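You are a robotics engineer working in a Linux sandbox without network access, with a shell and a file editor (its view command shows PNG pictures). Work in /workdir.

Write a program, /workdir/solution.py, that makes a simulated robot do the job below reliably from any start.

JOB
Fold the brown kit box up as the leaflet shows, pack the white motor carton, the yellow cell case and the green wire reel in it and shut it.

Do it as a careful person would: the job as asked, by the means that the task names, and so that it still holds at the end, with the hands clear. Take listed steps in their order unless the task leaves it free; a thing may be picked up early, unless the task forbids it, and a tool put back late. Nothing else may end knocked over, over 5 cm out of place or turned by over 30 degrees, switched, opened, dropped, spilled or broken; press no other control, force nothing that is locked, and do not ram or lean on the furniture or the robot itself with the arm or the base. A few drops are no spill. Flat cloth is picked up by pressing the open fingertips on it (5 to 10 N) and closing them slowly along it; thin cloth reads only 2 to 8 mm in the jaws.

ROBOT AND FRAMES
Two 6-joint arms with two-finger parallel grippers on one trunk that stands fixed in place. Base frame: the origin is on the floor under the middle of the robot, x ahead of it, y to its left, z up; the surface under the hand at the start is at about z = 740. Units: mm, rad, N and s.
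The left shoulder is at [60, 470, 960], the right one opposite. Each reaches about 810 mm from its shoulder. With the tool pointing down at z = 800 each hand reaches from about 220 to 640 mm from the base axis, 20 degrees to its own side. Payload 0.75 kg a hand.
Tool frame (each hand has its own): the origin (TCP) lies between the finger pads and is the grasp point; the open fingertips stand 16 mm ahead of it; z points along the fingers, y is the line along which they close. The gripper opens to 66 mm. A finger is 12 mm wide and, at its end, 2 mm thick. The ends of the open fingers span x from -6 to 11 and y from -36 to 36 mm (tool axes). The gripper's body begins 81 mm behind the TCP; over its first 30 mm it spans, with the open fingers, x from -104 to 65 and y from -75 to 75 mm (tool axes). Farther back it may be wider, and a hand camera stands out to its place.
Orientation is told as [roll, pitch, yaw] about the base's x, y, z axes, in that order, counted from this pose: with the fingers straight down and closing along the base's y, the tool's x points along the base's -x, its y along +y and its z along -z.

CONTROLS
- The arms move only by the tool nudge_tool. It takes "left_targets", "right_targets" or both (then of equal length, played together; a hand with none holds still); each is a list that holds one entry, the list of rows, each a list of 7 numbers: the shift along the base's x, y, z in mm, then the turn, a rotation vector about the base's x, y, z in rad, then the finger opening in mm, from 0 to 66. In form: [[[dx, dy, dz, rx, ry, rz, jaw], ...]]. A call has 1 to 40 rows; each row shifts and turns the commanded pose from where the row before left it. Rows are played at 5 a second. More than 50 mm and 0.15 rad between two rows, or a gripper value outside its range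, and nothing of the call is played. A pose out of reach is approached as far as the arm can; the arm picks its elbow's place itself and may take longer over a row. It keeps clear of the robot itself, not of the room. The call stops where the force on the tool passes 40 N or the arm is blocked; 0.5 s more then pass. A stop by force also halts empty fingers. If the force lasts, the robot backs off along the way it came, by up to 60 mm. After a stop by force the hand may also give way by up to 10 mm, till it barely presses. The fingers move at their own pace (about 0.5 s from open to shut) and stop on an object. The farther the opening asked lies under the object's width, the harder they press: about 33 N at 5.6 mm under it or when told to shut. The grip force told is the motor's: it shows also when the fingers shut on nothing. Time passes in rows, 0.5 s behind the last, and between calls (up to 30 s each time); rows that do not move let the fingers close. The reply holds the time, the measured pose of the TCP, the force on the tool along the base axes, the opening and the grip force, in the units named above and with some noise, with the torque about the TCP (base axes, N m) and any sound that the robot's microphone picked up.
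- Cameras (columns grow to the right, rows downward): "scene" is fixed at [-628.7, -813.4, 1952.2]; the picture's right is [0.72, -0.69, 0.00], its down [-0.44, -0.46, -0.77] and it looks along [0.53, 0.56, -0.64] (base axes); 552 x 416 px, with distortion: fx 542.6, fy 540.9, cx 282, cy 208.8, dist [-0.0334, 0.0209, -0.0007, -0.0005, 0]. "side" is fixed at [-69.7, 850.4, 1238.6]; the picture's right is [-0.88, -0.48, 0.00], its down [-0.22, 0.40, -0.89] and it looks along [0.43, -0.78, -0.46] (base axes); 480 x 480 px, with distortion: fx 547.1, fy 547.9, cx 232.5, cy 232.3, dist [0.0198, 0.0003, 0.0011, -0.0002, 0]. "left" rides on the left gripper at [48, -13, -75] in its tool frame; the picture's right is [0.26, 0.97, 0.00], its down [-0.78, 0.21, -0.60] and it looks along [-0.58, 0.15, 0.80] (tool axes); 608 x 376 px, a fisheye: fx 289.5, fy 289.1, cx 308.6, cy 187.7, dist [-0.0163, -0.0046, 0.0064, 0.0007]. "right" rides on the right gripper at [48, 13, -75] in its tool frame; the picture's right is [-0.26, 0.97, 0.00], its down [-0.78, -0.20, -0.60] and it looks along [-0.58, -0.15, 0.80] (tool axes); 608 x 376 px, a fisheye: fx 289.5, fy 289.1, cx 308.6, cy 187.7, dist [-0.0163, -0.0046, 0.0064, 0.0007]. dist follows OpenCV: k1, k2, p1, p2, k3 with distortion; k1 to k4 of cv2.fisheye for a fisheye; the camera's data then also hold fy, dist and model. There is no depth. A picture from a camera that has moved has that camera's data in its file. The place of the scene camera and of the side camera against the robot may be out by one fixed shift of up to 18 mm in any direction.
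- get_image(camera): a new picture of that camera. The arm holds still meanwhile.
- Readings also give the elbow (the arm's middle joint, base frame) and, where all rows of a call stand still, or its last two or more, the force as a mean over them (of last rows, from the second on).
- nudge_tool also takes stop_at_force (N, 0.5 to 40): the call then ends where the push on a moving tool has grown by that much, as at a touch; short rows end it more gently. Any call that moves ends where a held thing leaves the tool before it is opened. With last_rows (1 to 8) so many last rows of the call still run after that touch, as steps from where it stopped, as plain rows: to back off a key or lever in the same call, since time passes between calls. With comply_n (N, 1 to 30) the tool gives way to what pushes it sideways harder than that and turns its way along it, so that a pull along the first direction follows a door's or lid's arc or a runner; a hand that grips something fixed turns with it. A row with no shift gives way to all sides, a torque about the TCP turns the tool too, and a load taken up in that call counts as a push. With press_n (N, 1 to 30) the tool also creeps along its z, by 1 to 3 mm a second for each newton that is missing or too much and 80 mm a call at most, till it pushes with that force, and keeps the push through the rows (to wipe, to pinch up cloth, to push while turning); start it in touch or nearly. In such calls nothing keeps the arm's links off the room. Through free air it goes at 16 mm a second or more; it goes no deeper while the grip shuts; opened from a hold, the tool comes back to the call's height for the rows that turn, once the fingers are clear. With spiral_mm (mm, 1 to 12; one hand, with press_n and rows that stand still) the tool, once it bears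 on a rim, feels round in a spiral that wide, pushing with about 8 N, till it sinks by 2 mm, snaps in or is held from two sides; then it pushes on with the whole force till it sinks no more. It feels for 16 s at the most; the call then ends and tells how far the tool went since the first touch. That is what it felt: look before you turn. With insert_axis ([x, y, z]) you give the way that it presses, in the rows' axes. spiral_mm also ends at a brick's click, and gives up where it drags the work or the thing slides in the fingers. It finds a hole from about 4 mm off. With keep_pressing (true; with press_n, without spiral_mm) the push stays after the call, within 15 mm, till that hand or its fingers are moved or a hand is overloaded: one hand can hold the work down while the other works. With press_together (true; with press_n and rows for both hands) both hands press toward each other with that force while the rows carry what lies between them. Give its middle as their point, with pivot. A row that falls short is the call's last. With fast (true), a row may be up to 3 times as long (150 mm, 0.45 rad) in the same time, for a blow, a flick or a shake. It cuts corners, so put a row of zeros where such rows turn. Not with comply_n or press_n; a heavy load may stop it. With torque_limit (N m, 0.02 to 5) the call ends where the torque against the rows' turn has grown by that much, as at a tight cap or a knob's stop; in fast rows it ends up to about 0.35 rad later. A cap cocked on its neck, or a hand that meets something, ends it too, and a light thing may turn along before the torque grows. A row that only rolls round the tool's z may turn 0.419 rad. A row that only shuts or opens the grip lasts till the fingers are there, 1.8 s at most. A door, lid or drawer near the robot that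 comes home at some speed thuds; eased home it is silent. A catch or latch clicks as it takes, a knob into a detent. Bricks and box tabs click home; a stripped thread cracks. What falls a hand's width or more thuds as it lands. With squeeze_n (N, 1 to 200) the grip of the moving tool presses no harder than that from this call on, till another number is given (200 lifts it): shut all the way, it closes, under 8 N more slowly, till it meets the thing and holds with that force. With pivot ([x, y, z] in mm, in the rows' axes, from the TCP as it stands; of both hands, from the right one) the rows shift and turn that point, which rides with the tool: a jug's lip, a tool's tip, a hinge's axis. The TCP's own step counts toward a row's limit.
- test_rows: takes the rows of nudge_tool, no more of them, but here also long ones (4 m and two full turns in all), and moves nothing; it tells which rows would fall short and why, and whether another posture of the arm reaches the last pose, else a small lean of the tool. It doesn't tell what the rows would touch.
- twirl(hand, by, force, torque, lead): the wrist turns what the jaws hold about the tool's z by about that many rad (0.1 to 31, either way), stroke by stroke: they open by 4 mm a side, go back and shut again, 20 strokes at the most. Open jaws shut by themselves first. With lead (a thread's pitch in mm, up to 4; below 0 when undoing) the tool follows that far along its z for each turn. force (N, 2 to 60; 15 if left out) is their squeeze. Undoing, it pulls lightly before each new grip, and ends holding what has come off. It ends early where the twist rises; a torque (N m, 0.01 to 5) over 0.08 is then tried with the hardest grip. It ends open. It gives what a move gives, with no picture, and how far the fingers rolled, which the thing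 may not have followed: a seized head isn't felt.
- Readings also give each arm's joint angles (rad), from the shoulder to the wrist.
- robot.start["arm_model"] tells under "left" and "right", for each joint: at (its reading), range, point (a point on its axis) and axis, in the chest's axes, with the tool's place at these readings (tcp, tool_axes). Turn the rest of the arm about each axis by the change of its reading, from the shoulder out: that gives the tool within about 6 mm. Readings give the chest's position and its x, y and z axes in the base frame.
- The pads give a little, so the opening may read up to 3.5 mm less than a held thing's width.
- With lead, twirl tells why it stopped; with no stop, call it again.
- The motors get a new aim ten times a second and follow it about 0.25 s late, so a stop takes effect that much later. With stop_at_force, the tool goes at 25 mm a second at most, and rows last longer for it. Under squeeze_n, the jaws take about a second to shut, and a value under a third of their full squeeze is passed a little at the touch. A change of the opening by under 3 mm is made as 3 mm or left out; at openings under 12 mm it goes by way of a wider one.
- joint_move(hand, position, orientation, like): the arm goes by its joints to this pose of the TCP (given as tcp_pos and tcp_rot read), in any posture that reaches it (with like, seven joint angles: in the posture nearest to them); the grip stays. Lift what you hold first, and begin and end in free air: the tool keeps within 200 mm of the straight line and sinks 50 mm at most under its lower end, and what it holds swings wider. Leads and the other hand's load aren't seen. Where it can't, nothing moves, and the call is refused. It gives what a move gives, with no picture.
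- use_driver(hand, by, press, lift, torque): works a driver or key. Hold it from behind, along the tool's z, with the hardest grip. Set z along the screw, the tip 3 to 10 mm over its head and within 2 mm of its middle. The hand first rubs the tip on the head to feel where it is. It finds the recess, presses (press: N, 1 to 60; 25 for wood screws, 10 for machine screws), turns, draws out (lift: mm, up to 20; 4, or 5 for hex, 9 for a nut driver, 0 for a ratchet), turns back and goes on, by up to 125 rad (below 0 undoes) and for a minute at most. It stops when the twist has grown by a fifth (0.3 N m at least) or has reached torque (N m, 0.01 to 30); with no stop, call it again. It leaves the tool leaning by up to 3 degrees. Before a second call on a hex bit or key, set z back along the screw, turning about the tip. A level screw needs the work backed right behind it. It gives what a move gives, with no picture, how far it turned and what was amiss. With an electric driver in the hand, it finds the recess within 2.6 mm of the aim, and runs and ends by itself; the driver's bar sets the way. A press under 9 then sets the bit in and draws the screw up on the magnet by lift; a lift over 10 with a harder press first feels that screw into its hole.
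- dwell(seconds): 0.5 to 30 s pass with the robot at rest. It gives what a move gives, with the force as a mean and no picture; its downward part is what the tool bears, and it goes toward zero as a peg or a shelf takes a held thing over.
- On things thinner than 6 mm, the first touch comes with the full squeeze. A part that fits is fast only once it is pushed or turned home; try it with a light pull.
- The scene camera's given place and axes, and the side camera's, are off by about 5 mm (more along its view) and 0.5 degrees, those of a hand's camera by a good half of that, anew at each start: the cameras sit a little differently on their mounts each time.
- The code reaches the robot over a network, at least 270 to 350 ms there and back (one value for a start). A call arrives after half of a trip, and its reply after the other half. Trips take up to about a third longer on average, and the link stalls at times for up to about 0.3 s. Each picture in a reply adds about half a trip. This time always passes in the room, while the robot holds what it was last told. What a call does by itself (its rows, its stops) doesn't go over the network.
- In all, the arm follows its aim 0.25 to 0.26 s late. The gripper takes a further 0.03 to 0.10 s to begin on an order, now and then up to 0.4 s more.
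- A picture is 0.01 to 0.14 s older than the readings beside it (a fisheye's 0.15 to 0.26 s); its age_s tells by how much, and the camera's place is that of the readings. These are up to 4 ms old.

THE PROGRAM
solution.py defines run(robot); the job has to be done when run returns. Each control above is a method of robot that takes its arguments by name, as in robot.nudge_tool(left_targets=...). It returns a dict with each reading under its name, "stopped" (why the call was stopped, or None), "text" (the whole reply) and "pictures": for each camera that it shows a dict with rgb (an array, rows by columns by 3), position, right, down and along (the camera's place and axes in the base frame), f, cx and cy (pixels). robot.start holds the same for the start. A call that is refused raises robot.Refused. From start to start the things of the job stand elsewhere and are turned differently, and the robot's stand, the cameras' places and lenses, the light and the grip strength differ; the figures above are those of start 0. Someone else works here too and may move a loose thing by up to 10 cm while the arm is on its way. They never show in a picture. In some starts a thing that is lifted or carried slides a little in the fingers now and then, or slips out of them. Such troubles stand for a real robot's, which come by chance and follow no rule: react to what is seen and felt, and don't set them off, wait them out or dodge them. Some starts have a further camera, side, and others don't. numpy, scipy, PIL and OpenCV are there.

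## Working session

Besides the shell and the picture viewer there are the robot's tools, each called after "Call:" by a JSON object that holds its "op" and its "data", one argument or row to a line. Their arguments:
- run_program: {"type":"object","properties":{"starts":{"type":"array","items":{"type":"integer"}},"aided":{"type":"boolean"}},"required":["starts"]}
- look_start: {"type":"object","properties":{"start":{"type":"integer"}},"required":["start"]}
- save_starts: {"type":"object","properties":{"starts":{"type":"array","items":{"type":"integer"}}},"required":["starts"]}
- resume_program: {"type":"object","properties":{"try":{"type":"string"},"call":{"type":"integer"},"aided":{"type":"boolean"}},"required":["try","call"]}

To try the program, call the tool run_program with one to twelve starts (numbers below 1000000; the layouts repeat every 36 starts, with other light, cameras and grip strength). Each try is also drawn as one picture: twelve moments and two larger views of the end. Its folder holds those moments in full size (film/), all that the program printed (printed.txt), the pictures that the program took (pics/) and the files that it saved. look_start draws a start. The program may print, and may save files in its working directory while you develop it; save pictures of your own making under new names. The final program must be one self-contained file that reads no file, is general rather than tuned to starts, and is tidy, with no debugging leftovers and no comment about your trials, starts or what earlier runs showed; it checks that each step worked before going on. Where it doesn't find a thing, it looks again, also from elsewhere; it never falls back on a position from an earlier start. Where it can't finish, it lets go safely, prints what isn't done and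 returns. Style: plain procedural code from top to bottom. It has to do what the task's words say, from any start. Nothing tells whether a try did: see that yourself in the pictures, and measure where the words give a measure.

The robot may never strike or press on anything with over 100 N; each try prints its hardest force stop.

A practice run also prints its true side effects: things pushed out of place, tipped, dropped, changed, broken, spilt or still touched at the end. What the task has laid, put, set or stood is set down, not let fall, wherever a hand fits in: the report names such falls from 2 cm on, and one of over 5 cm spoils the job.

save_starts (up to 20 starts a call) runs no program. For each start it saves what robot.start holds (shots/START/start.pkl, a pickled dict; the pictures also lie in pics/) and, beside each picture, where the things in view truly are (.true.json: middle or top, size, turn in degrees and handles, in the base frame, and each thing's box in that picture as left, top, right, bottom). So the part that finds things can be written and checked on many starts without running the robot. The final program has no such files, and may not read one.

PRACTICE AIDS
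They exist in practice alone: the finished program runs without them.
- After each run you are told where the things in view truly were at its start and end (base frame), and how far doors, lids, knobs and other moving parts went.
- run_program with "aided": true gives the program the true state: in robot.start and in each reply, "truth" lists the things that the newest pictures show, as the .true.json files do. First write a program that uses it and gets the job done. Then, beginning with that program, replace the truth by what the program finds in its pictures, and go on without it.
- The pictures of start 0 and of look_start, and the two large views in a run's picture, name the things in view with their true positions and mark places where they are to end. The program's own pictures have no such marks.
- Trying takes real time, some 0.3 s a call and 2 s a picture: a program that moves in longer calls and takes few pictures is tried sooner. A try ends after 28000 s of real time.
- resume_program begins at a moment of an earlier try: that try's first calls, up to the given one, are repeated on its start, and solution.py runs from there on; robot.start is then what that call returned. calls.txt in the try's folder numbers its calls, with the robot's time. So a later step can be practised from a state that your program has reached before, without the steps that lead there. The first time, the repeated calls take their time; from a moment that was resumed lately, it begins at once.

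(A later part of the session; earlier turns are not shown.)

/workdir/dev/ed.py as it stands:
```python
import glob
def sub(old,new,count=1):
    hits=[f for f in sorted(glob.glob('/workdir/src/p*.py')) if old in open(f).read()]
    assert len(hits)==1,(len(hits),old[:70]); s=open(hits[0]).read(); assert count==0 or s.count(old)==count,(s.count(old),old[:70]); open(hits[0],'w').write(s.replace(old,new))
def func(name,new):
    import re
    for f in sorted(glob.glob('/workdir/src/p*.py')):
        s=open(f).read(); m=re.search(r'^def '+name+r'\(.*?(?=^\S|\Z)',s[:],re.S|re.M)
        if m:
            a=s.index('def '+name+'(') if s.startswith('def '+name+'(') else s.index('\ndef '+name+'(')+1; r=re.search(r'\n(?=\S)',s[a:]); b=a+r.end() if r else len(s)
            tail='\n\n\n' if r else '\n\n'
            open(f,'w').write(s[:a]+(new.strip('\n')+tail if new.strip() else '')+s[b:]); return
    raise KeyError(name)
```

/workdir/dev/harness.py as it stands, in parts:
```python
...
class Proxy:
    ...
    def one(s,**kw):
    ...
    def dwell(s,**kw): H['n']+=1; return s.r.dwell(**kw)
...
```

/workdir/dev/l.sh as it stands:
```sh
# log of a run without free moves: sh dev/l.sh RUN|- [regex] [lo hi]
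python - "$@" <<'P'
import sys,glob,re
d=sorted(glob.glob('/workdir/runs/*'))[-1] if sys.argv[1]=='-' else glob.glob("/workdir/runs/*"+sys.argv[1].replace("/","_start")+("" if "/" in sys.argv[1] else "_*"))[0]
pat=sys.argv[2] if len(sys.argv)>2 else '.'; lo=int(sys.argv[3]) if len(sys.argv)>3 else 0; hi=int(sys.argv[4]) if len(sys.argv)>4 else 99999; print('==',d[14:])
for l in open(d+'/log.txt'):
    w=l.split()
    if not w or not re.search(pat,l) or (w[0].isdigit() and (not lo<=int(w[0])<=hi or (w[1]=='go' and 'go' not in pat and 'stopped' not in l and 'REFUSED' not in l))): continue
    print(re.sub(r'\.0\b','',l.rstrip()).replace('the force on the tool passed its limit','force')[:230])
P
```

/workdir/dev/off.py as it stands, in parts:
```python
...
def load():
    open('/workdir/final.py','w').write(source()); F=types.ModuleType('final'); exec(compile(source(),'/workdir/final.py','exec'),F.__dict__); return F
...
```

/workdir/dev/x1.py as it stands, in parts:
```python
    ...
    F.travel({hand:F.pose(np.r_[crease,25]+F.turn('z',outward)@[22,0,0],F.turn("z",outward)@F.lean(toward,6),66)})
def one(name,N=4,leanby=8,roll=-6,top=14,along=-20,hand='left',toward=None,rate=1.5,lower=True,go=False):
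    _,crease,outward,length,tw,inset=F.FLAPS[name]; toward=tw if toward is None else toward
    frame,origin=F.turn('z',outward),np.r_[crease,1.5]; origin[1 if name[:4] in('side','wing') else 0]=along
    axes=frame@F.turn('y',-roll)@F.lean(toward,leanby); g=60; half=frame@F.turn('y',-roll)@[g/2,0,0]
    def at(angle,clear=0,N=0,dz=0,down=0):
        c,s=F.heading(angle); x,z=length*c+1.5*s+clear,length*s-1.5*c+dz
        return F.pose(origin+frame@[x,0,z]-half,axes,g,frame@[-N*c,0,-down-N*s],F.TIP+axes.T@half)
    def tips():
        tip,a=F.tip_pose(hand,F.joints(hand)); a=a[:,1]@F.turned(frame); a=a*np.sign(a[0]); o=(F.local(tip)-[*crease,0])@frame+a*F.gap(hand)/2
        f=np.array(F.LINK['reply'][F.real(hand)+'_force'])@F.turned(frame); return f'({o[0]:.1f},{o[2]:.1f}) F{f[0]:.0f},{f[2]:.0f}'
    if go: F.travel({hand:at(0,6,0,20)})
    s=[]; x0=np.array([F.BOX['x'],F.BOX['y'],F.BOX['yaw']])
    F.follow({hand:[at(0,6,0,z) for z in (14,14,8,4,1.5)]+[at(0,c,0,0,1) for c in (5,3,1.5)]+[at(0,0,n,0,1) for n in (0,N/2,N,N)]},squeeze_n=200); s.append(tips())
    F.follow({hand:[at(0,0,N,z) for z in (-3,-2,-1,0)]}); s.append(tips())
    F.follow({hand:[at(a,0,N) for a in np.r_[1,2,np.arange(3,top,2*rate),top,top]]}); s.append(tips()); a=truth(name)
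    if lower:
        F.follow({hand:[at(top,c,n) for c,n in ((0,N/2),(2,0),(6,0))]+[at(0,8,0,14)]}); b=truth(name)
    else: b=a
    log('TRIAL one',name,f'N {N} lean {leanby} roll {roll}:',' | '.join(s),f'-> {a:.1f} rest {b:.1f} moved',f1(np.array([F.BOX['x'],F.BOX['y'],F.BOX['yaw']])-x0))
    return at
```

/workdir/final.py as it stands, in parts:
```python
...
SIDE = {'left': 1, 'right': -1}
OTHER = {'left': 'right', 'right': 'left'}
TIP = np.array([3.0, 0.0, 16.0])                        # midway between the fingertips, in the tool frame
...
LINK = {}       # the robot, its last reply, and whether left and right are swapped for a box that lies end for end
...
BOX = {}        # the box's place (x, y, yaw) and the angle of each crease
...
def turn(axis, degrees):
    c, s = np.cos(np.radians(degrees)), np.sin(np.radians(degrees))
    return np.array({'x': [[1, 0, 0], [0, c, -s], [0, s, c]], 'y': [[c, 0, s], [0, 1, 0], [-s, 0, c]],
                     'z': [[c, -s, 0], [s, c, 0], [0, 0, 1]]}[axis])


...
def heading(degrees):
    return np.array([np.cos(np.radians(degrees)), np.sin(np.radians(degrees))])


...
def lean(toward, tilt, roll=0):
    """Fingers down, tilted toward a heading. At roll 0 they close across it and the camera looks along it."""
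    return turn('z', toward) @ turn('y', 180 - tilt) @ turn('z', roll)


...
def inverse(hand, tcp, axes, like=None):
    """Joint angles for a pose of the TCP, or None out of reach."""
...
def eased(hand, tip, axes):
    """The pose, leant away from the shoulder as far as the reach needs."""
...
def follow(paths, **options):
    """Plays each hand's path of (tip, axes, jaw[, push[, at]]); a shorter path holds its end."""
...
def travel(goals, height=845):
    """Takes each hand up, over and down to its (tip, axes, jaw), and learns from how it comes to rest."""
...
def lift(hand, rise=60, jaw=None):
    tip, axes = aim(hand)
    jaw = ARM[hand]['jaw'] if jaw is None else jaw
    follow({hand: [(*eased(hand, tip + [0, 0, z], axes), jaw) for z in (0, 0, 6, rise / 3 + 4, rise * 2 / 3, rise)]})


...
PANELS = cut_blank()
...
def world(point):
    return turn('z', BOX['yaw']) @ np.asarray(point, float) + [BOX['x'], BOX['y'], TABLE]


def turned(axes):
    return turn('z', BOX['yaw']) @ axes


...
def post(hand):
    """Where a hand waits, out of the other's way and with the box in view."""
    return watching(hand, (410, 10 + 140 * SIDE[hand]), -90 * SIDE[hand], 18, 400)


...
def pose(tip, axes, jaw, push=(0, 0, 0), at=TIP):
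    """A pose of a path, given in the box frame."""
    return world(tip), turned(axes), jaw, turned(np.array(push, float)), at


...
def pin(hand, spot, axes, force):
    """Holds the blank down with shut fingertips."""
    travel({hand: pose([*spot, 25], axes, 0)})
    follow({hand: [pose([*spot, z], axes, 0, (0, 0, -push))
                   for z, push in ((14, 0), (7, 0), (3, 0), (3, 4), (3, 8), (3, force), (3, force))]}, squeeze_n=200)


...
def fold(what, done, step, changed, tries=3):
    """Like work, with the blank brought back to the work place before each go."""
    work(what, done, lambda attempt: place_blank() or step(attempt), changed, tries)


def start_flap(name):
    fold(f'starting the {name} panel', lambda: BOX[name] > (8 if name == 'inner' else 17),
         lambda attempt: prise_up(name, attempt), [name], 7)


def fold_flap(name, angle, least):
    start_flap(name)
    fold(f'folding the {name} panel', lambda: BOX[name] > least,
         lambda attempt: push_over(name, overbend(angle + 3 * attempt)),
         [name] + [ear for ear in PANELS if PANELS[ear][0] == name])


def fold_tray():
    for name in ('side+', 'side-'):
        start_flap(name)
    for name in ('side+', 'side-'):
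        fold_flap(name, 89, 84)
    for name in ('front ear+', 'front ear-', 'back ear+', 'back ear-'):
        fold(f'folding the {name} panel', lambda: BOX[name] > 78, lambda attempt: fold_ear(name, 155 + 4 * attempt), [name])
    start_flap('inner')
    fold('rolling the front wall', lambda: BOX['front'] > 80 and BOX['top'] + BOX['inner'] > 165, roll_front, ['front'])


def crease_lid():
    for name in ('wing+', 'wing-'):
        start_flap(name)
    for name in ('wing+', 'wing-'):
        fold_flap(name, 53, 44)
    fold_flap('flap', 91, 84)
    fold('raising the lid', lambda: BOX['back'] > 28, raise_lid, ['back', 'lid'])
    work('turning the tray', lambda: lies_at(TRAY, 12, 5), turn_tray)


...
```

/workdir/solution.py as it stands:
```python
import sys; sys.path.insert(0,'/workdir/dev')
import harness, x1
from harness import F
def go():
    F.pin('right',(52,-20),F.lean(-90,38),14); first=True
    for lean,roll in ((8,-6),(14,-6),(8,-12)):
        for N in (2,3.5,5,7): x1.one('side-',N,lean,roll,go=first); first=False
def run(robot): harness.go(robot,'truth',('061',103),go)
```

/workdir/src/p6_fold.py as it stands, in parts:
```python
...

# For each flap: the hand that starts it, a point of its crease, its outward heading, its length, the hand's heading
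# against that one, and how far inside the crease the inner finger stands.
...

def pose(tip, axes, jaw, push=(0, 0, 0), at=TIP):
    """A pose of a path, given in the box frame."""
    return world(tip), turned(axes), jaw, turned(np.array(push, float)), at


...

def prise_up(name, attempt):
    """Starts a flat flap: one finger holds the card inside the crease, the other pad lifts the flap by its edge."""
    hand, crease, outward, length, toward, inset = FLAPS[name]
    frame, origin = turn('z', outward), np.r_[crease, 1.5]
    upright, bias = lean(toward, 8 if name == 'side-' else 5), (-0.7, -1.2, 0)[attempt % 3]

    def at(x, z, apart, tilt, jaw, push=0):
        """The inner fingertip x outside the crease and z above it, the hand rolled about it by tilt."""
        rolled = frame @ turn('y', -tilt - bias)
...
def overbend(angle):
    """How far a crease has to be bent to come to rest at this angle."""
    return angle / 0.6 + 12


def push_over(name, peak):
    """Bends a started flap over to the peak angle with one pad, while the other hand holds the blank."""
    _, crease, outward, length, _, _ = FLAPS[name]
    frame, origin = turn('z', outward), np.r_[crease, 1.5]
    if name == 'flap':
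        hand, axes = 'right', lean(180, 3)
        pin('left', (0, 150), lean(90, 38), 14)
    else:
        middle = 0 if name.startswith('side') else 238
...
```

Call:
{"op": "resume_program", "data": {
  "try": "061_start8",
  "call": 103,
  "aided": true
}}

```text
start 8: the program ran to its end; ended at 296 s after 3 calls; force stops 0; side effects: kit box is still touched; picture: runs/064_start8/film.png
truly, at the start (base frame, mm): brown kit box middle [441.0, 72.0, 741.0], turned 174.0 degrees; white motor carton middle [570.0, 294.0, 755.0], turned 59.0 degrees; brown kit box inside top [441.0, 70.0, 743.0], turned 174.0 degrees; yellow cell case middle [561.0, -455.0, 751.0], turned -21.0 degrees; green wire reel middle [534.0, 426.0, 754.0], turned -53.0 degrees; brown kit box right lid wing middle [317.0, -147.0, 741.0], turned to 0.0 degrees (shut 90.0, open 0.0); brown kit box right back ear middle [319.0, -32.0, 741.0], turned to 0.0 degrees (shut 90.0, open 0.0); brown kit box lid middle [418.0, -154.0, 741.0], turned to 0.0 degrees (shut 90.0, open 0.0); brown kit box back wall middle [429.0, -44.0, 741.0], turned to -0.0 degrees (shut 90.0, open 0.0); brown kit box right front ear middle [343.0, 200.0, 741.0], turned to -0.0 degrees (shut 90.0, open 0.0); brown kit box front wall middle [453.0, 188.0, 741.0], turned to -0.0 degrees (shut 90.0, open 0.0); brown kit box wall top middle [456.0, 215.0, 741.0], turned to -0.0 degrees (shut 90.0, open 0.0); brown kit box lid flap middle [407.0, -260.0, 741.0], turned to 0.0 degrees (shut 90.0, open 0.0); brown kit box inner wall middle [459.0, 243.0, 741.0], turned to 0.0 degrees (shut 90.0, open 0.0); brown kit box right side middle [330.0, 83.0, 741.0], turned to 0.0 degrees (shut 90.0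, open 0.0); brown kit box left lid wing middle [518.0, -168.0, 741.0], turned to 0.0 degrees (shut 90.0, open 0.0)
truly, at the end (base frame, mm): brown kit box middle [416.0, 86.0, 741.0], turned 178.0 degrees; white motor carton middle [422.0, 400.0, 755.0], turned 0.0 degrees; brown kit box inside top [416.0, 84.0, 743.0], turned 178.0 degrees; yellow cell case middle [561.0, -455.0, 751.0], turned -21.0 degrees; green wire reel middle [534.0, 426.0, 754.0], turned -53.0 degrees; brown kit box left side middle [527.0, 83.0, 742.0], turned to 0.0 degrees (shut 90.0, open 0.0); brown kit box right side middle [308.0, 89.0, 752.0], turned to 26.0 degrees (shut 90.0, open 0.0); brown kit box left front ear middle [531.0, 200.0, 742.0], turned to 0.1 degrees (shut 90.0, open 0.0); brown kit box front wall middle [420.0, 202.0, 742.0], turned to 0.0 degrees (shut 90.0, open 0.0); brown kit box right front ear middle [311.0, 207.0, 752.0], turned to 0.0 degrees (shut 90.0, open 0.0); brown kit box back wall middle [413.0, -30.0, 741.0], turned to 0.1 degrees (shut 90.0, open 0.0); brown kit box right back ear middle [304.0, -26.0, 752.0], turned to 0.0 degrees (shut 90.0, open 0.0); brown kit box left back ear middle [524.0, -33.0, 742.0], turned to 0.3 degrees (shut 90.0, open 0.0); brown kit box wall top middle [421.0, 230.0, 742.0], turned to -0.0 degrees (shut 90.0, open 0.0); brown kit box inner wall middle [421.0, 257.0, 742.0], turned to -0.0 degrees (shut 90.0, open 0.0); brown kit box lid middle [409.0, -141.0, 742.0], turned to -0.1 degrees (shut 90.0, open 0.0)
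truly, parts that move: brown kit box right lid wing turns from 90 (shut) to 0 (open) degrees: 0 at the start, 0 to 0.3 on the way, 0.3 at the end; brown kit box right back ear turns from 90 (shut) to 0 (open) degrees: 0 at the start, 0 to 0 on the way, 0 at the end; brown kit box lid turns from 90 (shut) to 0 (open) degrees: 0 at the start, -0.1 to 0 on the way, -0.1 at the end; brown kit box back wall turns from 90 (shut) to 0 (open) degrees: -0 at the start, -0 to 0.1 on the way, 0.1 at the end; brown kit box right front ear turns from 90 (shut) to 0 (open) degrees: -0 at the start, -0 to -0 on the way, 0 at the end; brown kit box front wall turns from 90 (shut) to 0 (open) degrees: -0 at the start, -0 to -0 on the way, 0 at the end; brown kit box wall top turns from 90 (shut) to 0 (open) degrees: -0 at the start, -0 to -0 on the way, -0 at the end; brown kit box lid flap turns from 90 (shut) to 0 (open) degrees: 0 at the start, 0 to 0.1 on the way, 0.1 at the end
trouble the left hand cannot reach the place
```

```bash
cd /workdir; sh dev/l.sh - 'TRIAL|TROUBLE|Error|wall|pin'
```

```text
== 064_start8
105 pin:819 r [51.9 -20.7 5.4] d[-0.1 -0.7 2.4] r[0 0.4 0.4] F[4 5 23] g0
TROUBLE the left hand cannot reach the place
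wall 3 t 295.5
```

```bash
cd /workdir; sed -i 's/along=-20/along=-55/' dev/x1.py; sed -i 's/(52,-20)/(52,-45)/' solution.py; cat > dev/t.py <<'E'
import sys; sys.path.insert(0,'/workdir/dev')
import numpy as np, off
F=off.load(); F.BOX.update(x=416,y=85.6,yaw=178.3)
for Y in (-20,-35,-45,-55):
    p=F.pose([52,Y,3],F.lean(-90,38),0); print(Y,F.inverse('right',p[0]-p[1]@F.TIP,p[1]))
E
python dev/t.py
```

```text
-20 [ 0.98  0.99  1.14  0.7   0.54 -1.08]
-35 [ 0.99  1.04  1.04  0.64  0.57 -1.01]
-45 [ 1.    1.07  0.97  0.6   0.6  -0.95]
-55 [ 1.01  1.11  0.89  0.56  0.63 -0.9 ]
```

Call:
{"op": "resume_program", "data": {
  "try": "061_start8",
  "call": 103,
  "aided": true
}}

```text
start 8: the program ran to its end; ended at 420 s after 75 calls; force stops 0; side effects: kit box is still touched; picture: runs/065_start8/film.png
truly, at the start (base frame, mm): brown kit box middle [441.0, 72.0, 741.0], turned 174.0 degrees; white motor carton middle [570.0, 294.0, 755.0], turned 59.0 degrees; brown kit box inside top [441.0, 70.0, 743.0], turned 174.0 degrees; yellow cell case middle [561.0, -455.0, 751.0], turned -21.0 degrees; green wire reel middle [534.0, 426.0, 754.0], turned -53.0 degrees; brown kit box right lid wing middle [317.0, -147.0, 741.0], turned to 0.0 degrees (shut 90.0, open 0.0); brown kit box right back ear middle [319.0, -32.0, 741.0], turned to 0.0 degrees (shut 90.0, open 0.0); brown kit box lid middle [418.0, -154.0, 741.0], turned to 0.0 degrees (shut 90.0, open 0.0); brown kit box back wall middle [429.0, -44.0, 741.0], turned to -0.0 degrees (shut 90.0, open 0.0); brown kit box right front ear middle [343.0, 200.0, 741.0], turned to -0.0 degrees (shut 90.0, open 0.0); brown kit box front wall middle [453.0, 188.0, 741.0], turned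 to -0.0 degrees (shut 90.0, open 0.0); brown kit box wall top middle [456.0, 215.0, 741.0], turned to -0.0 degrees (shut 90.0, open 0.0); brown kit box lid flap middle [407.0, -260.0, 741.0], turned to 0.0 degrees (shut 90.0, open 0.0); brown kit box inner wall middle [459.0, 243.0, 741.0], turned to 0.0 degrees (shut 90.0, open 0.0); brown kit box right side middle [330.0, 83.0, 741.0], turned to 0.0 degrees (shut 90.0, open 0.0); brown kit box left lid wing middle [518.0, -168.0, 741.0], turned to 0.0 degrees (shut 90.0, open 0.0)
truly, at the end (base frame, mm): brown kit box middle [412.0, 89.0, 741.0], turned -180.0 degrees; white motor carton middle [422.0, 400.0, 755.0], turned 0.0 degrees; brown kit box inside top [412.0, 88.0, 743.0], turned -180.0 degrees; yellow cell case middle [561.0, -455.0, 751.0], turned -21.0 degrees; green wire reel middle [534.0, 426.0, 754.0], turned -53.0 degrees; brown kit box left side middle [523.0, 90.0, 741.0], turned to -0.0 degrees (shut 90.0, open 0.0); brown kit box right side middle [303.0, 89.0, 752.0], turned to 25.9 degrees (shut 90.0, open 0.0); brown kit box left front ear middle [523.0, 207.0, 742.0], turned to 0.0 degrees (shut 90.0, open 0.0); brown kit box front wall middle [412.0, 206.0, 742.0], turned to 0.1 degrees (shut 90.0, open 0.0); brown kit box right front ear middle [303.0, 207.0, 752.0], turned to 0.0 degrees (shut 90.0, open 0.0); brown kit box wall top middle [412.0, 234.0, 742.0], turned to -0.0 degrees (shut 90.0, open 0.0); brown kit box inner wall middle [412.0, 261.0, 742.0], turned to -0.0 degrees (shut 90.0, open 0.0); brown kit box back wall middle [412.0, -27.0, 741.0], turned to 0.1 degrees (shut 90.0, open 0.0); brown kit box right back ear middle [304.0, -27.0, 752.0], turned to 0.0 degrees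 (shut 90.0, open 0.0); brown kit box left back ear middle [523.0, -26.0, 742.0], turned to 0.2 degrees (shut 90.0, open 0.0); brown kit box lid middle [413.0, -138.0, 742.0], turned to -0.1 degrees (shut 90.0, open 0.0)
truly, parts that move: brown kit box right lid wing turns from 90 (shut) to 0 (open) degrees: 0 at the start, 0 to 0.3 on the way, 0.3 at the end; brown kit box right back ear turns from 90 (shut) to 0 (open) degrees: 0 at the start, 0 to 0 on the way, 0 at the end; brown kit box lid turns from 90 (shut) to 0 (open) degrees: 0 at the start, -0.1 to 0 on the way, -0.1 at the end; brown kit box back wall turns from 90 (shut) to 0 (open) degrees: -0 at the start, -0 to 0.1 on the way, 0.1 at the end; brown kit box right front ear turns from 90 (shut) to 0 (open) degrees: -0 at the start, -0 to -0 on the way, 0 at the end; brown kit box front wall turns from 90 (shut) to 0 (open) degrees: -0 at the start, -0 to 0.1 on the way, 0.1 at the end; brown kit box wall top turns from 90 (shut) to 0 (open) degrees: -0 at the start, -0 to -0 on the way, -0 at the end; brown kit box lid flap turns from 90 (shut) to 0 (open) degrees: 0 at the start, 0 to 0.1 on the way, 0.1 at the end
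```

```bash
cd /workdir; sh dev/l.sh - 'TRIAL|TROUBLE|Error|wall|pin'
```

```text
== 065_start8
105 pin:819 r [51.8 -47.3 6.3] d[-0.2 -2.3 3.3] r[-0.2 0.6 0.5] F[-1 -2 19] g0
TRIAL one side- N 2 lean 8 roll -6: (48.8,-0.4) F16,1 | (48.6,2.7) F16,-4 | (44,10.2) F14,-4 -> 0.3 rest 0.3 moved [-0.8 2.7 -0.2]
TRIAL one side- N 3.5 lean 8 roll -6: (48.7,0.2) F9,0 | (48.5,0.5) F10,-5 | (46.7,7.6) F21,-6 -> 10.1 rest -0 moved [-0.7 0.3 0.3]
TRIAL one side- N 5 lean 8 roll -6: (49.1,0.6) F8,1 | (48.5,1.7) F20,-3 | (47.6,7.9) F20,-6 -> 9.5 rest -0 moved [-0.7 0.4 0.3]
TRIAL one side- N 7 lean 8 roll -6: (48.5,-0.2) F21,6 | (48.1,0.3) F11,-5 | (47,8.9) F24,-6 -> 10.2 rest -0 moved [-0.8 0.4 0.3]
TRIAL one side- N 2 lean 14 roll -6: (49.6,1.2) F5,-2 | (48.9,2.6) F4,-4 | (44.5,10.7) F13,-5 -> 0.7 rest 0.7 moved [-0.2 0 -0]
TRIAL one side- N 3.5 lean 14 roll -6: (49.4,1.2) F7,1 | (49.3,1.2) F9,-5 | (48.8,8.4) F19,-7 -> 9.1 rest -0 moved [0 0.2 0.1]
TRIAL one side- N 5 lean 14 roll -6: (49,1.1) F9,3 | (49.1,2.2) F20,-4 | (48.4,9.4) F21,-6 -> 9.6 rest -0 moved [-0.5 0.5 0.2]
TRIAL one side- N 7 lean 14 roll -6: (49.3,0.9) F12,6 | (48.8,1.3) F21,-4 | (48.5,9.4) F22,-7 -> 9.2 rest 0 moved [-0.6 0.3 0.2]
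TRIAL one side- N 2 lean 8 roll -12: (49.6,0.7) F15,-0 | (46.3,4.9) F6,-3 | (43.7,8.8) F14,-4 -> 1 rest 1 moved [0 -0 0]
TRIAL one side- N 3.5 lean 8 roll -12: (48.7,-0.4) F5,-1 | (49.3,1.3) F10,-4 | (47.8,7.7) F15,-7 -> 9.6 rest -0 moved [-0.1 0.4 0.2]
TRIAL one side- N 5 lean 8 roll -12: (49.4,-0.1) F16,4 | (48.7,1.1) F19,-5 | (39.4,9.6) F14,-4 -> -0 rest -0 moved [-0.2 -0 0]
TRIAL one side- N 7 lean 8 roll -12: (49.9,1.1) F10,4 | (49.4,1.7) F14,-4 | (47.8,8.7) F22,-6 -> 9.5 rest -0 moved [-0.4 0.5 -359.8]
wall 58 t 419.5
```

```bash
cd /workdir; cat > solution.py <<'E'
import sys; sys.path.insert(0,'/workdir/dev')
import harness, x1
from harness import F
def go():
    F.pin('right',(52,-10),F.lean(-90,38),14)
    for lean in (34,27,20):
        for i,(N,roll) in enumerate(((5,-5),(7,-5),(7,-8),(6,-4))): x1.one('side-',N,lean,roll,go=i==0,along=-20,top=15)
    x1.one('side-',6,14,-5,go=True,along=-35,top=50)
def run(robot): harness.go(robot,'truth',('061',103),go)
E
```

```text
(no output)
```

Call:
{"op": "resume_program", "data": {
  "try": "061_start8",
  "call": 103,
  "aided": true
}}

```text
start 8: the program ran to its end; ended at 440 s after 84 calls; force stops 0; side effects: kit box is still touched; picture: runs/066_start8/film.png
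truly, at the start (base frame, mm): brown kit box middle [441.0, 72.0, 741.0], turned 174.0 degrees; white motor carton middle [570.0, 294.0, 755.0], turned 59.0 degrees; brown kit box inside top [441.0, 70.0, 743.0], turned 174.0 degrees; yellow cell case middle [561.0, -455.0, 751.0], turned -21.0 degrees; green wire reel middle [534.0, 426.0, 754.0], turned -53.0 degrees; brown kit box right lid wing middle [317.0, -147.0, 741.0], turned to 0.0 degrees (shut 90.0, open 0.0); brown kit box right back ear middle [319.0, -32.0, 741.0], turned to 0.0 degrees (shut 90.0, open 0.0); brown kit box lid middle [418.0, -154.0, 741.0], turned to 0.0 degrees (shut 90.0, open 0.0); brown kit box back wall middle [429.0, -44.0, 741.0], turned to -0.0 degrees (shut 90.0, open 0.0); brown kit box right front ear middle [343.0, 200.0, 741.0], turned to -0.0 degrees (shut 90.0, open 0.0); brown kit box front wall middle [453.0, 188.0, 741.0], turned to -0.0 degrees (shut 90.0, open 0.0); brown kit box wall top middle [456.0, 215.0, 741.0], turned to -0.0 degrees (shut 90.0, open 0.0); brown kit box lid flap middle [407.0, -260.0, 741.0], turned to 0.0 degrees (shut 90.0, open 0.0); brown kit box inner wall middle [459.0, 243.0, 741.0], turned to 0.0 degrees (shut 90.0, open 0.0); brown kit box right side middle [330.0, 83.0, 741.0], turned to 0.0 degrees (shut 90.0, open 0.0); brown kit box left lid wing middle [518.0, -168.0, 741.0], turned to 0.0 degrees (shut 90.0, open 0.0)
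truly, at the end (base frame, mm): brown kit box middle [408.0, 95.0, 741.0], turned -177.0 degrees; white motor carton middle [422.0, 400.0, 755.0], turned 0.0 degrees; brown kit box inside top [408.0, 93.0, 743.0], turned -177.0 degrees; yellow cell case middle [561.0, -455.0, 751.0], turned -21.0 degrees; green wire reel middle [534.0, 426.0, 754.0], turned -53.0 degrees; brown kit box left side middle [519.0, 100.0, 742.0], turned to 0.0 degrees (shut 90.0, open 0.0); brown kit box right side middle [299.0, 89.0, 752.0], turned to 25.9 degrees (shut 90.0, open 0.0); brown kit box left front ear middle [513.0, 217.0, 742.0], turned to 0.0 degrees (shut 90.0, open 0.0); brown kit box front wall middle [402.0, 211.0, 742.0], turned to 0.1 degrees (shut 90.0, open 0.0); brown kit box back wall middle [413.0, -22.0, 741.0], turned to 0.1 degrees (shut 90.0, open 0.0); brown kit box right front ear middle [294.0, 207.0, 752.0], turned to 0.0 degrees (shut 90.0, open 0.0); brown kit box right back ear middle [305.0, -26.0, 752.0], turned to 0.0 degrees (shut 90.0, open 0.0); brown kit box wall top middle [401.0, 239.0, 742.0], turned to -0.0 degrees (shut 90.0, open 0.0); brown kit box left back ear middle [524.0, -16.0, 742.0], turned to 0.2 degrees (shut 90.0, open 0.0); brown kit box inner wall middle [399.0, 266.0, 742.0], turned to -0.0 degrees (shut 90.0, open 0.0); brown kit box lid middle [418.0, -133.0, 742.0], turned to -0.1 degrees (shut 90.0, open 0.0)
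truly, parts that move: brown kit box right lid wing turns from 90 (shut) to 0 (open) degrees: 0 at the start, 0 to 0.3 on the way, 0.3 at the end; brown kit box right back ear turns from 90 (shut) to 0 (open) degrees: 0 at the start, 0 to 0 on the way, 0 at the end; brown kit box lid turns from 90 (shut) to 0 (open) degrees: 0 at the start, -0.1 to 0 on the way, -0.1 at the end; brown kit box back wall turns from 90 (shut) to 0 (open) degrees: -0 at the start, -0 to 0.1 on the way, 0.1 at the end; brown kit box right front ear turns from 90 (shut) to 0 (open) degrees: -0 at the start, -0 to -0 on the way, 0 at the end; brown kit box front wall turns from 90 (shut) to 0 (open) degrees: -0 at the start, -0 to 0.1 on the way, 0.1 at the end; brown kit box wall top turns from 90 (shut) to 0 (open) degrees: -0 at the start, -0 to -0 on the way, -0 at the end; brown kit box lid flap turns from 90 (shut) to 0 (open) degrees: 0 at the start, 0 to 0.1 on the way, 0.1 at the end
```

```bash
cd /workdir; sh dev/l.sh - 'TRIAL|TROUBLE|Error|wall|pin'
```

```text
== 066_start8
105 pin:819 r [51.5 -10.7 5.5] d[-0.5 -0.7 2.5] r[0.1 0.4 0.3] F[2 2 20] g0
TRIAL one side- N 5 lean 34 roll -5: (48.8,2.5) F7,6 | (48.5,3) F11,-4 | (47,10.2) F21,-7 -> 8 rest 0.5 moved [-2.8 4.6 0.8]
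TRIAL one side- N 7 lean 34 roll -5: (49.7,2.6) F9,8 | (48.9,3.1) F14,-2 | (47.6,10.3) F14,-4 -> 8.6 rest 0 moved [-1.6 1.2 0.4]
TRIAL one side- N 7 lean 34 roll -8: (50,3.5) F11,7 | (49.8,3.4) F14,-3 | (48.8,9.3) F21,-7 -> 7.6 rest 0.5 moved [-0.7 0.5 -359.7]
TRIAL one side- N 6 lean 34 roll -4: (50.7,2.8) F15,7 | (50,3.1) F15,-4 | (47.8,9.7) F18,-6 -> 7.7 rest 0.3 moved [-1.5 1.5 0.8]
TRIAL one side- N 5 lean 27 roll -5: (49.9,1.9) F10,4 | (49.1,2.4) F9,-3 | (47.7,9.8) F17,-7 -> 8.7 rest 0.3 moved [-0.9 1.2 0.7]
TRIAL one side- N 7 lean 27 roll -5: (50.7,1.4) F9,8 | (49.2,2.5) F12,-4 | (48.1,10.1) F17,-7 -> 9.6 rest 0.1 moved [-0.8 0.7 0.4]
TRIAL one side- N 7 lean 27 roll -8: (50.1,2.1) F9,7 | (49.3,2.5) F11,-4 | (48,10) F22,-6 -> 9.7 rest 0 moved [-0.4 0.3 0.2]
TRIAL one side- N 6 lean 27 roll -4: (49.4,1.2) F8,5 | (49,2.1) F8,-4 | (49.3,10.8) F19,-7 -> 9.7 rest 0 moved [-0.4 0.1 0.2]
TRIAL one side- N 5 lean 20 roll -5: (50,1.6) F9,3 | (49.7,1.8) F13,-5 | (37.8,9.4) F5,-4 -> 0 rest 0 moved [0 0.3 0]
TRIAL one side- N 7 lean 20 roll -5: (49.5,1.4) F7,5 | (48.6,1.3) F12,-3 | (48.5,10.1) F20,-6 -> 10.3 rest 0 moved [-0.1 0.3 0]
TRIAL one side- N 7 lean 20 roll -8: (50.4,1.8) F16,6 | (49.1,2.3) F10,-4 | (48.9,9.1) F21,-6 -> 8.8 rest 0 moved [-0.4 0.2 0.2]
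TRIAL one side- N 6 lean 20 roll -4: (49,0.7) F13,4 | (49.7,2.1) F11,-4 | (48.5,9.8) F18,-7 -> 9.7 rest 0 moved [-0.1 0.3 0.1]
TRIAL one side- N 6 lean 14 roll -5: (49.9,0.8) F16,6 | (48.9,1.3) F10,-4 | (23.5,29.1) F11,-3 -> 0 rest 0 moved [0.2 -0 -0]
wall 65 t 439.6
```

```bash
cd /workdir/dev; cp ../src/p6_fold.py /workdir/dev/p6_old.txt; cat > e.py <<'E'
from ed import *
func('prise_up','')
s=open('/workdir/src/p6_fold.py').read(); a=s.index('# For each flap'); b=s.index('def pose(')
s=s[:a]+'''# For each flap: the hand that bends it and its lean, a point of its crease, its outward heading, its length, and
# where the other hand holds the blank down.
FLAPS = {'side+': ('right', (-90, 34), (86.5, 8), 0, 49, (-52, -8)),
         'side-': ('left', (90, 34), (-86.5, -8), 180, 49, (52, 8)),
         'wing+': ('left', (90, 34), (82, 230), 0, 39, (-52, 246)),
         'wing-': ('right', (-90, 34), (-82, 246), 180, 39, (52, 230)),
         'flap': ('right', (180, 3), (0, 313.5), 90, 40, (0, 175)),
         'front': ('left', (180, 3), (0, -91.5), -90, 101.5, (0, 10))}


'''+s[b:]
open('/workdir/src/p6_fold.py','w').write(s)
func('push_over','''
def bend_flap(name, peak):
    """One pad lifts a flap by its edge and bends it over to the peak angle, while the other hand holds the blank."""
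    hand, leaning, crease, outward, length, spot = FLAPS[name]
    frame, origin = turn('z', outward), np.r_[crease, 1.5]
    rolled = frame @ turn('y', 6)
    axes, first = rolled @ frame.T @ lean(*leaning), BOX[name] if BOX[name] > 14 else 0
    corner = 5 * np.sin(np.radians(leaning[1]))

    def at(angle, clear=0, share=1, rise=0):
        """The outer pad on the flap at this angle, or clear outside it, with a share of the force that it takes."""
        (c, s), arm, apart = heading(angle), length - 8, np.interp(angle, [40, 95], [60, 18])
        if angle < 90:
            depth = 8 if first else np.interp(angle, [35, 80], [0, 8])
            x, z = length * c + 1.5 * s, length * s - 1.5 * c - depth
            push = [-share * max((1.25 * angle + 22) / length, np.interp(angle, [25, 60], [7, 2.5])), 0, -(angle == 0)]
        else:
            x, z = arm * c + 1.5 * s, arm * s - 1.5 * c
            force = share * ((1.25 * angle + 22) / arm + (length > 45) * np.interp(angle, [125, 145], [0, 8]))
            push = [-force * s, 0, force * c]
        half = rolled @ [apart / 2, 0, 0]
        return pose(origin + frame @ [x + clear, 0, z + corner + rise] - half, axes, apart, frame @ push, TIP + axes.T @ half)

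    pin(OTHER[hand], spot, lean(-90 * SIDE[hand], 38), 14)
    travel({hand: at(first, 8, 0, 22)})
    approach = ((8, 0, 13), (8, 0, 6), (7, 0, 1), (5, 0, -1), (3, 0, -1), (1.5, 0, -1), (0, 0, -1), (0, 0.4, -1),
                (0, 0.8, -1), (0, 1, -1), (0, 1, -1))
    angles = np.r_[first + 0.1:12:1.5, 12:36:3, 36:130:6, 130:peak:2]
    follow({hand: [at(first, *key) for key in approach] + [at(first + 0.01, 0, 1, rise) for rise in (-3, -2, -1)]
            + [at(angle) for angle in np.r_[angles[(angles > first) & (angles < peak)], peak, peak]]}, squeeze_n=200)
    LINK['robot'].dwell(seconds=2)
    BOX[name] = 0.6 * (peak - 12)
    BOX.update({ear: -38 for ear in PANELS if PANELS[ear][0] == name and 'ear' in ear})
    back = 95 if peak > 130 else 0.6 * peak
    follow({hand: [at(angle, 0, (angle - back) / (peak - back)) for angle in np.linspace(peak, back, 9)[1:]]
            + [at(back, clear, 0, rise) for clear, rise in ((6, 0), (10, 2), (11, 12), (11, 30), (11, 55))]})
    lift(OTHER[hand], 70)
''')
func('start_flap','')
func('fold_flap','''
def fold_flap(name, angle, least):
    fold(f'folding the {name} panel', lambda: BOX[name] > least,
         lambda attempt: bend_flap(name, overbend(angle + 3 * (BOX[name] > 0.8 * least))),
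         [name] + [ear for ear in PANELS if PANELS[ear][0] == name], 8)
''')
sub('''    for name in ('side+', 'side-'):
        start_flap(name)
''','')
sub('''    for name in ('wing+', 'wing-'):
        start_flap(name)
''','')
sub("    start_flap('inner')\n","    fold('starting the front wall', lambda: BOX['front'] > 4, lambda attempt: bend_flap('front', 28), ['front'], 8)\n")
E
python e.py; cat dry.py; cat coll.py | head -50
```

```text
"""kinematic dry run of the folding and packing steps with a perfect look: python dev/dry.py [dx dy dyaw]"""
import sys,os; sys.path.insert(0,'/workdir/dev')
import numpy as np, off, cam, mock, coll
F=off.load(); os.makedirs('/tmp/mock',exist_ok=True); os.chdir('/tmp/mock')
d=[float(a) for a in sys.argv[1:4]] or [0,0,0]; s=int(sys.argv[4]) if len(sys.argv)>4 else 14
st=cam.start(s); T=cam.truth(s); m=mock.Mock(st,[]); import traceback,builtins
def pr(*a): f=[x for x in traceback.extract_stack() if x.filename.endswith('final.py') and x.name not in('follow','travel','lift')]; builtins.print(f[-1].name,f[-1].lineno,*a[2:])
mock.print=pr
F.LINK.update(robot=m,reply=st,heard=''); F.take_over(1)
def gap(h):
    n=[x.name for x in traceback.extract_stack()]
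    if 'held' in n: return sys._getframe(1).f_locals['least']+9
    if 'check_hold' in n: return sys._getframe(1).f_locals['width']
    return 3 if 'fold_ear' in n else 9
F.gap=gap; F.take_picture=lambda h:None; F.fit_box=lambda v,b,*a:(b,0,100,100); look0=F.look
def look(*c):
    if F.BOX['front']>40: F.BOX.update(front=90,top=90,inner=90)
    if F.lies_at(F.WORK,1,1) or F.lies_at(F.TRAY,1,1):
        for k,v in zip(('x','y','yaw'),d): F.BOX[k]+=v
    return look0()
F.look=look; F.find_item=lambda v,n,*a:(F.ITEM[n],2)
b=T['brown kit box']; F.BOX.update(dict.fromkeys(list(F.PANELS)[1:],0.),x=b['centre'][0],y=b['centre'][1],yaw=b['yaw'])
for n,k in {'wire reel':'green wire reel','motor carton':'white motor carton','cell case':'yellow cell case'}.items(): F.ITEM[n]=np.r_[T[k]['centre'][:2],T[k]['yaw']]
F.LINK['seen']=dict(F.BOX); F.look(); F.place_blank(); F.fold_tray(); F.crease_lid(); F.pack(); F.shut(); print('ok',m.n,'calls',round(m.t))
from boxm import *
def _box(lo,hi,ds=12):
    g=[np.linspace(a,b,max(2,int((b-a)/ds)+2)) for a,b in zip(lo,hi)]; P=np.stack(np.meshgrid(*g,indexing='ij'),-1).reshape(-1,3)
    return P[((P==lo)|(P==hi)).any(1)]
def _finger():
    out=[]
    for z in list(np.arange(16,-20,-3.))+list(np.arange(-20,-80,-6.)):
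        x0=np.interp(-z,[-16,55,62,80],[-2,-31,-24,-24]); x1=np.interp(-z,[-16,25,45,58,64,80],[8,19,26,26,18,18]); y0=np.interp(-z,[-16,5,70],[0,0,6]); y1=np.interp(-z,[-16,30,45,80],[2,23,27,28])
        for x in np.linspace(x0,x1,4): out+=[(x,y0,z),(x,y1,z)]
        out+=[(x0,(y0+y1)/2,z),(x1,(y0+y1)/2,z)]
    return np.array(out)
FING=_finger()
BODY={'rail':_box([-42,-77,-108],[-5,77,-74]),'body':_box([-42,-22,-140],[26,22,-81]),'d405':np.r_[_box([-106,-24,-140],[-62,24,-88]),_box([-120,-24,-140],[-100,24,-110])],'wrist':_box([-35,-35,-225],[35,35,-140],20)}
def parts(h,p,R,jaw):
    """p: TCP"""
    d=dict(BODY); d['eye']=_box([24,13*SGN[h]-12,-97],[64,13*SGN[h]+12,-73]); d['f+']=FING+[0,jaw/2,0]; d['f-']=FING*[1,-1,1]-[0,jaw/2,0]
    return {k:v@R.T+p for k,v in d.items()}
from scipy.spatial import cKDTree
def handgap(a,b):
    A=np.concatenate(list(a.values())); na=np.concatenate([[k]*len(v) for k,v in a.items()]); B=np.concatenate(list(b.values())); nb=np.concatenate([[k]*len(v) for k,v in b.items()])
    d,j=cKDTree(B).query(A); i=d.argmin(); return d[i],na[i],nb[j[i]]
```

```bash
cd /workdir; python - <<'E'
s=open('dev/dry.py').read()
s=s.replace("    return look0()\n","    F.travel({h:F.post(h) for h in F.SIDE})\n")
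open('dev/dry.py','w').write(s)
E
python dev/dry.py 2>&1 | cut -c1-170 | tail -30; python dev/dry.py 11 11 3 2>&1 | cut -c1-170 | tail -20
```

```text
                                                           ~~~~~~~~~~~^^
  File "/workdir/final.py", line 1222, in fold_tray
    fold_flap(name, 89, 84)
    ~~~~~~~~~^^^^^^^^^^^^^^
  File "/workdir/final.py", line 1215, in fold_flap
    fold(f'folding the {name} panel', lambda: BOX[name] > least,
    ~~~~^^^^^^^^^^^^^^^^^^^^^^^^^^^^^^^^^^^^^^^^^^^^^^^^^^^^^^^^
         lambda attempt: bend_flap(name, overbend(angle + 3 * (BOX[name] > 0.8 * least))),
         ^^^^^^^^^^^^^^^^^^^^^^^^^^^^^^^^^^^^^^^^^^^^^^^^^^^^^^^^^^^^^^^^^^^^^^^^^^^^^^^^^
         [name] + [ear for ear in PANELS if PANELS[ear][0] == name], 8)
         ^^^^^^^^^^^^^^^^^^^^^^^^^^^^^^^^^^^^^^^^^^^^^^^^^^^^^^^^^^^^^^
  File "/workdir/final.py", line 1211, in fold
    work(what, done, lambda attempt: place_blank() or step(attempt), changed, tries)
    ~~~~^^^^^^^^^^^^^^^^^^^^^^^^^^^^^^^^^^^^^^^^^^^^^^^^^^^^^^^^^^^^^^^^^^^^^^^^^^^^
  File "/workdir/final.py", line 1196, in work
    step(attempt)
    ~~~~^^^^^^^^^
  File "/workdir/final.py", line 1211, in <lambda>
    work(what, done, lambda attempt: place_blank() or step(attempt), changed, tries)
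                                                      ~~~~^^^^^^^^^
  File "/workdir/final.py", line 1216, in <lambda>
    lambda attempt: bend_flap(name, overbend(angle + 3 * (BOX[name] > 0.8 * least))),
                    ~~~~~~~~~^^^^^^^^^^^^^^^^^^^^^^^^^^^^^^^^^^^^^^^^^^^^^^^^^^^^^^^
  File "/workdir/final.py", line 859, in bend_flap
    + [at(angle) for angle in np.r_[angles[(angles > first) & (angles < peak)], peak, peak]]}, squeeze_n=200)
       ~~^^^^^^^
  File "/workdir/final.py", line 845, in at
    push = [-share * max((1.25 * angle + 22) / length, np.interp(angle, [25, 60], [7, 2.5])), 0, -(angle == 0)]
                                                                                                 ^^^^^^^^^^^^^
TypeError: The numpy boolean negative, the `-` operator, is not supported, use the `~` operator or the logical_not function instead.
         ^^^^^^^^^^^^^^^^^^^^^^^^^^^^^^^^^^^^^^^^^^^^^^^^^^^^^^^^^^^^^^
  File "/workdir/final.py", line 1211, in fold
    work(what, done, lambda attempt: place_blank() or step(attempt), changed, tries)
    ~~~~^^^^^^^^^^^^^^^^^^^^^^^^^^^^^^^^^^^^^^^^^^^^^^^^^^^^^^^^^^^^^^^^^^^^^^^^^^^^
  File "/workdir/final.py", line 1196, in work
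    step(attempt)
    ~~~~^^^^^^^^^
  File "/workdir/final.py", line 1211, in <lambda>
    work(what, done, lambda attempt: place_blank() or step(attempt), changed, tries)
                                                      ~~~~^^^^^^^^^
  File "/workdir/final.py", line 1216, in <lambda>
    lambda attempt: bend_flap(name, overbend(angle + 3 * (BOX[name] > 0.8 * least))),
                    ~~~~~~~~~^^^^^^^^^^^^^^^^^^^^^^^^^^^^^^^^^^^^^^^^^^^^^^^^^^^^^^^
  File "/workdir/final.py", line 859, in bend_flap
    + [at(angle) for angle in np.r_[angles[(angles > first) & (angles < peak)], peak, peak]]}, squeeze_n=200)
       ~~^^^^^^^
  File "/workdir/final.py", line 845, in at
    push = [-share * max((1.25 * angle + 22) / length, np.interp(angle, [25, 60], [7, 2.5])), 0, -(angle == 0)]
                                                                                                 ^^^^^^^^^^^^^
TypeError: The numpy boolean negative, the `-` operator, is not supported, use the `~` operator or the logical_not function instead.
```

```bash
cd /workdir/dev; cat > e.py <<'E'
from ed import *
sub(", 0, -(angle == 0)]",", 0, 0]")
sub('''    approach = ((8, 0, 13), (8, 0, 6), (7, 0, 1), (5, 0, -1), (3, 0, -1), (1.5, 0, -1), (0, 0, -1), (0, 0.4, -1),
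                (0, 0.8, -1), (0, 1, -1), (0, 1, -1))
    angles = np.r_[first + 0.1:12:1.5, 12:36:3, 36:130:6, 130:peak:2]
    follow({hand: [at(first, *key) for key in approach] + [at(first + 0.01, 0, 1, rise) for rise in (-3, -2, -1)]
''','''    approach = ((8, 0, 13), (8, 0, 7), (7, 0, 2), (5, 0, -1), (3, 0, -1.5), (1.5, 0, -2), (0, 0, -2), (0, 0.4, -2),
                (0, 0.8, -2), (0, 1, -2.5), (0, 1, -3), (0, 1, -2), (0, 1, -1), (0, 1, 0))
    angles = np.r_[1:12:1.5, 12:36:3, 36:130:6, 130:peak:2]
    follow({hand: [at(first, *key) for key in approach]
''')
E
python e.py; cd ..; python dev/dry.py 2>&1 | cut -c1-170 | tail -30; python dev/dry.py 11 11 3 2>&1 | cut -c1-170 | tail -20
```

```text
pin 822 {'left eye low'} [ 0.6  0.9  1.5  0.9  0.7 -1.8]
bend_flap 858 {'hands 11 d405 rail'} [ 0.9  0.9  1.2  0.5  0.5 -1. ]
bend_flap 864 {'hands 12 d405 rail'} [ 1.1  0.6  1.4  0.4  0.6 -0.9]
pin 822 {'right eye low'} [ 1.   1.   1.3  0.8  0.5 -1.3]
bend_flap 858 {'hands 6 rail d405'} [ 0.6  0.9  1.5  0.8  0.8 -1.5]
bend_flap 864 {'hands 13 rail d405'} [ 0.5  0.7  1.2  0.7  1.1 -1.3]
folding the back ear+ panel: the right hand cannot reach the place
folding the back ear+ panel: the right hand cannot reach the place
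folding the back ear+ panel: the right hand cannot reach the place
Traceback (most recent call last):
  File "/workdir/dev/dry.py", line 24, in <module>
    F.LINK['seen']=dict(F.BOX); F.look(); F.place_blank(); F.fold_tray(); F.crease_lid(); F.pack(); F.shut(); print('ok',m.n,'calls',round(m.t))
                                                           ~~~~~~~~~~~^^
  File "/workdir/final.py", line 1224, in fold_tray
    fold(f'folding the {name} panel', lambda: BOX[name] > 78, lambda attempt: fold_ear(name, 155 + 4 * attempt), [name])
    ~~~~^^^^^^^^^^^^^^^^^^^^^^^^^^^^^^^^^^^^^^^^^^^^^^^^^^^^^^^^^^^^^^^^^^^^^^^^^^^^^^^^^^^^^^^^^^^^^^^^^^^^^^^^^^^^^^^^
  File "/workdir/final.py", line 1211, in fold
    work(what, done, lambda attempt: place_blank() or step(attempt), changed, tries)
    ~~~~^^^^^^^^^^^^^^^^^^^^^^^^^^^^^^^^^^^^^^^^^^^^^^^^^^^^^^^^^^^^^^^^^^^^^^^^^^^^
  File "/workdir/final.py", line 1202, in work
    raise Trouble(f'{what} did not work')
final.Trouble: folding the back ear+ panel did not work
bend_flap 858 {'hands 11 d405 rail'} [ 0.9  1.   1.1  0.5  0.6 -1.1]
bend_flap 864 {'hands 13 d405 rail'} [ 1.   0.7  1.3  0.5  0.6 -0.9]
pin 822 {'right eye low'} [ 0.9  1.   1.2  0.7  0.6 -1.3]
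bend_flap 858 {'hands 6 rail d405'} [ 0.5  0.8  1.5  0.8  0.8 -1.5]
bend_flap 864 {'hands 12 rail d405'} [ 0.5  0.7  1.2  0.7  1.  -1.3]
fold_ear 881 {'right limit[1]', 'right reach'} [ 0.8  1.2  0.3 -0.   1.4 -1.3]
fold_ear 882 {'right limit[1]'} [ 0.8  1.2  0.5 -0.   1.2 -1.3]
fold_ear 885 {'right limit[1]'} [0.9 1.1 0.8 0.  0.8 1.9]
pin 822 {'right eye low'} [ 0.9  1.2  0.9  0.6  0.8 -1.2]
pin 822 {'right rail low'} [ 0.9  1.1  1.   0.6  0.7 -2.7]
roll_front 922 {'right limit[1]'} [ 1.2  1.3  0.5 -0.3  0.9 -1. ]
work 1200 {'hands 20 eye f-'} [ 0.3  0.   1.7  0.3  1.3 -1.3] [ 0.4  0.   1.7  0.3  1.3 -1.3]
pin 822 {'right eye low'} [ 0.4  0.9  1.5  0.9  0.8 -1.9]
bend_flap 858 {'hands 18 rail d405'} [ 1.   1.   0.9  0.3  0.7 -0.7]
bend_flap 858 {'hands 15 rail d405'} [ 1.   1.   0.9  0.3  0.7 -0.7]
pin 822 {'left eye low', 'left limit[1]'} [ 1.   1.2  0.8  0.5  0.7 -0.9]
pin 822 {'left eye low'} [ 0.9  1.1  1.   0.6  0.7 -1.1]
bend_flap 858 {'hands 7 d405 rail'} [0.6 0.7 1.6 0.2 0.7 0.5]
bend_flap 864 {'hands 12 d405 rail'} [0.5 0.4 1.7 0.1 0.9 0.4]
ok 161 calls 444
```

```bash
cd /workdir/dev; cat > e.py <<'E'
from ed import *
sub("(86.5, 8), 0, 49, (-52, -8))","(86.5, 16), 0, 49, (-56, -16))")
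sub("(-86.5, -8), 180, 49, (52, 8))","(-86.5, -16), 180, 49, (56, 16))")
sub("(82, 230), 0, 39, (-52, 246))","(82, 224), 0, 39, (-52, 252))")
sub("(-82, 246), 180, 39, (52, 230))","(-82, 252), 180, 39, (52, 224))")
sub("(0, 175))","(0, 162))")
E
python e.py; cat > t.py <<'E'
import sys; sys.path.insert(0,'/workdir/dev')
import numpy as np, off
F=off.load(); F.BOX.update(x=408,y=85,yaw=180); np.set_printoptions(precision=2,suppress=True)
for name in ('front ear+','front ear-','back ear+','back ear-'):
    sx, sy = 1 if name[-1] == '+' else -1, -1 if name.startswith('front') else 1
    hand, radius = ('left', 42) if sy < 0 else ('right', 39); print(name)
    for angle in (-25,20,90,155):
        swung = F.turn('z', angle * sx * sy); tip = np.array([86.5 * sx, 88 * sy, 0]) + swung @ [0, sy * radius, 30]
        p,R=F.eased(hand, F.world(tip), F.turned(swung @ F.lean(90 * sx * sy, 0))); print('  ',angle,p,F.inverse(hand,p-R@F.TIP,R),round(np.degrees(np.arccos(-R[2,2]))))
E
python t.py
```

```text
front ear+
   -25 [303.75 211.06 770.  ] [ 0.81  0.37  2.09 -0.    0.68  2.82] 0
   20 [335.86 212.47 770.  ] [ 0.74  0.42  2.   -0.    0.73  1.97] 0
   90 [363.5 173.  770. ] [ 0.77  0.54  1.77 -0.    0.83  0.77] 0
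   155 [339.25 134.94 770.  ] [ 0.88  0.57  1.71  0.    0.86 -0.26] 0
front ear-
   -25 [512.25 211.06 770.  ] [ 0.53  0.8   1.26  0.    1.08 -1.48] 0
   20 [480.14 212.47 770.  ] [ 0.55  0.72  1.42  0.    1.   -0.67] 0
   90 [452.5 173.  770. ] [ 0.64  0.71  1.43 -0.    1.    0.64] 0
   155 [476.75 134.94 770.  ] [ 0.67  0.84  1.18 -0.    1.12  1.81] 0
back ear+
   -25 [305.02 -38.35 770.  ] [ 1.05  0.71  1.43 -0.    1.    3.06] 0
   20 [334.84 -39.65 770.  ] [ 1.    0.76  1.34 -0.    1.04  2.22] 0
   90 [360.5  -3.  770. ] [ 0.99  0.93  1.   -0.    1.21  0.99] 0
   155 [337.98  32.35 770.  ] [ 1.07  1.03  0.81  0.    1.31 -0.07] 0
back ear-
   -25 [510.98 -38.35 770.  ] [ 0.77  1.12  0.63 -0.    1.24 -1.24] 9
   20 [481.16 -39.65 770.  ] [ 0.8   1.11  0.65 -0.    1.31 -0.42] 4
   90 [455.5  -3.  770. ] [0.86 1.12 0.63 0.   1.29 0.86] 6
   155 [478.02  32.35 770.  ] [0.87 1.11 0.67 0.   1.06 2.01] 17
```

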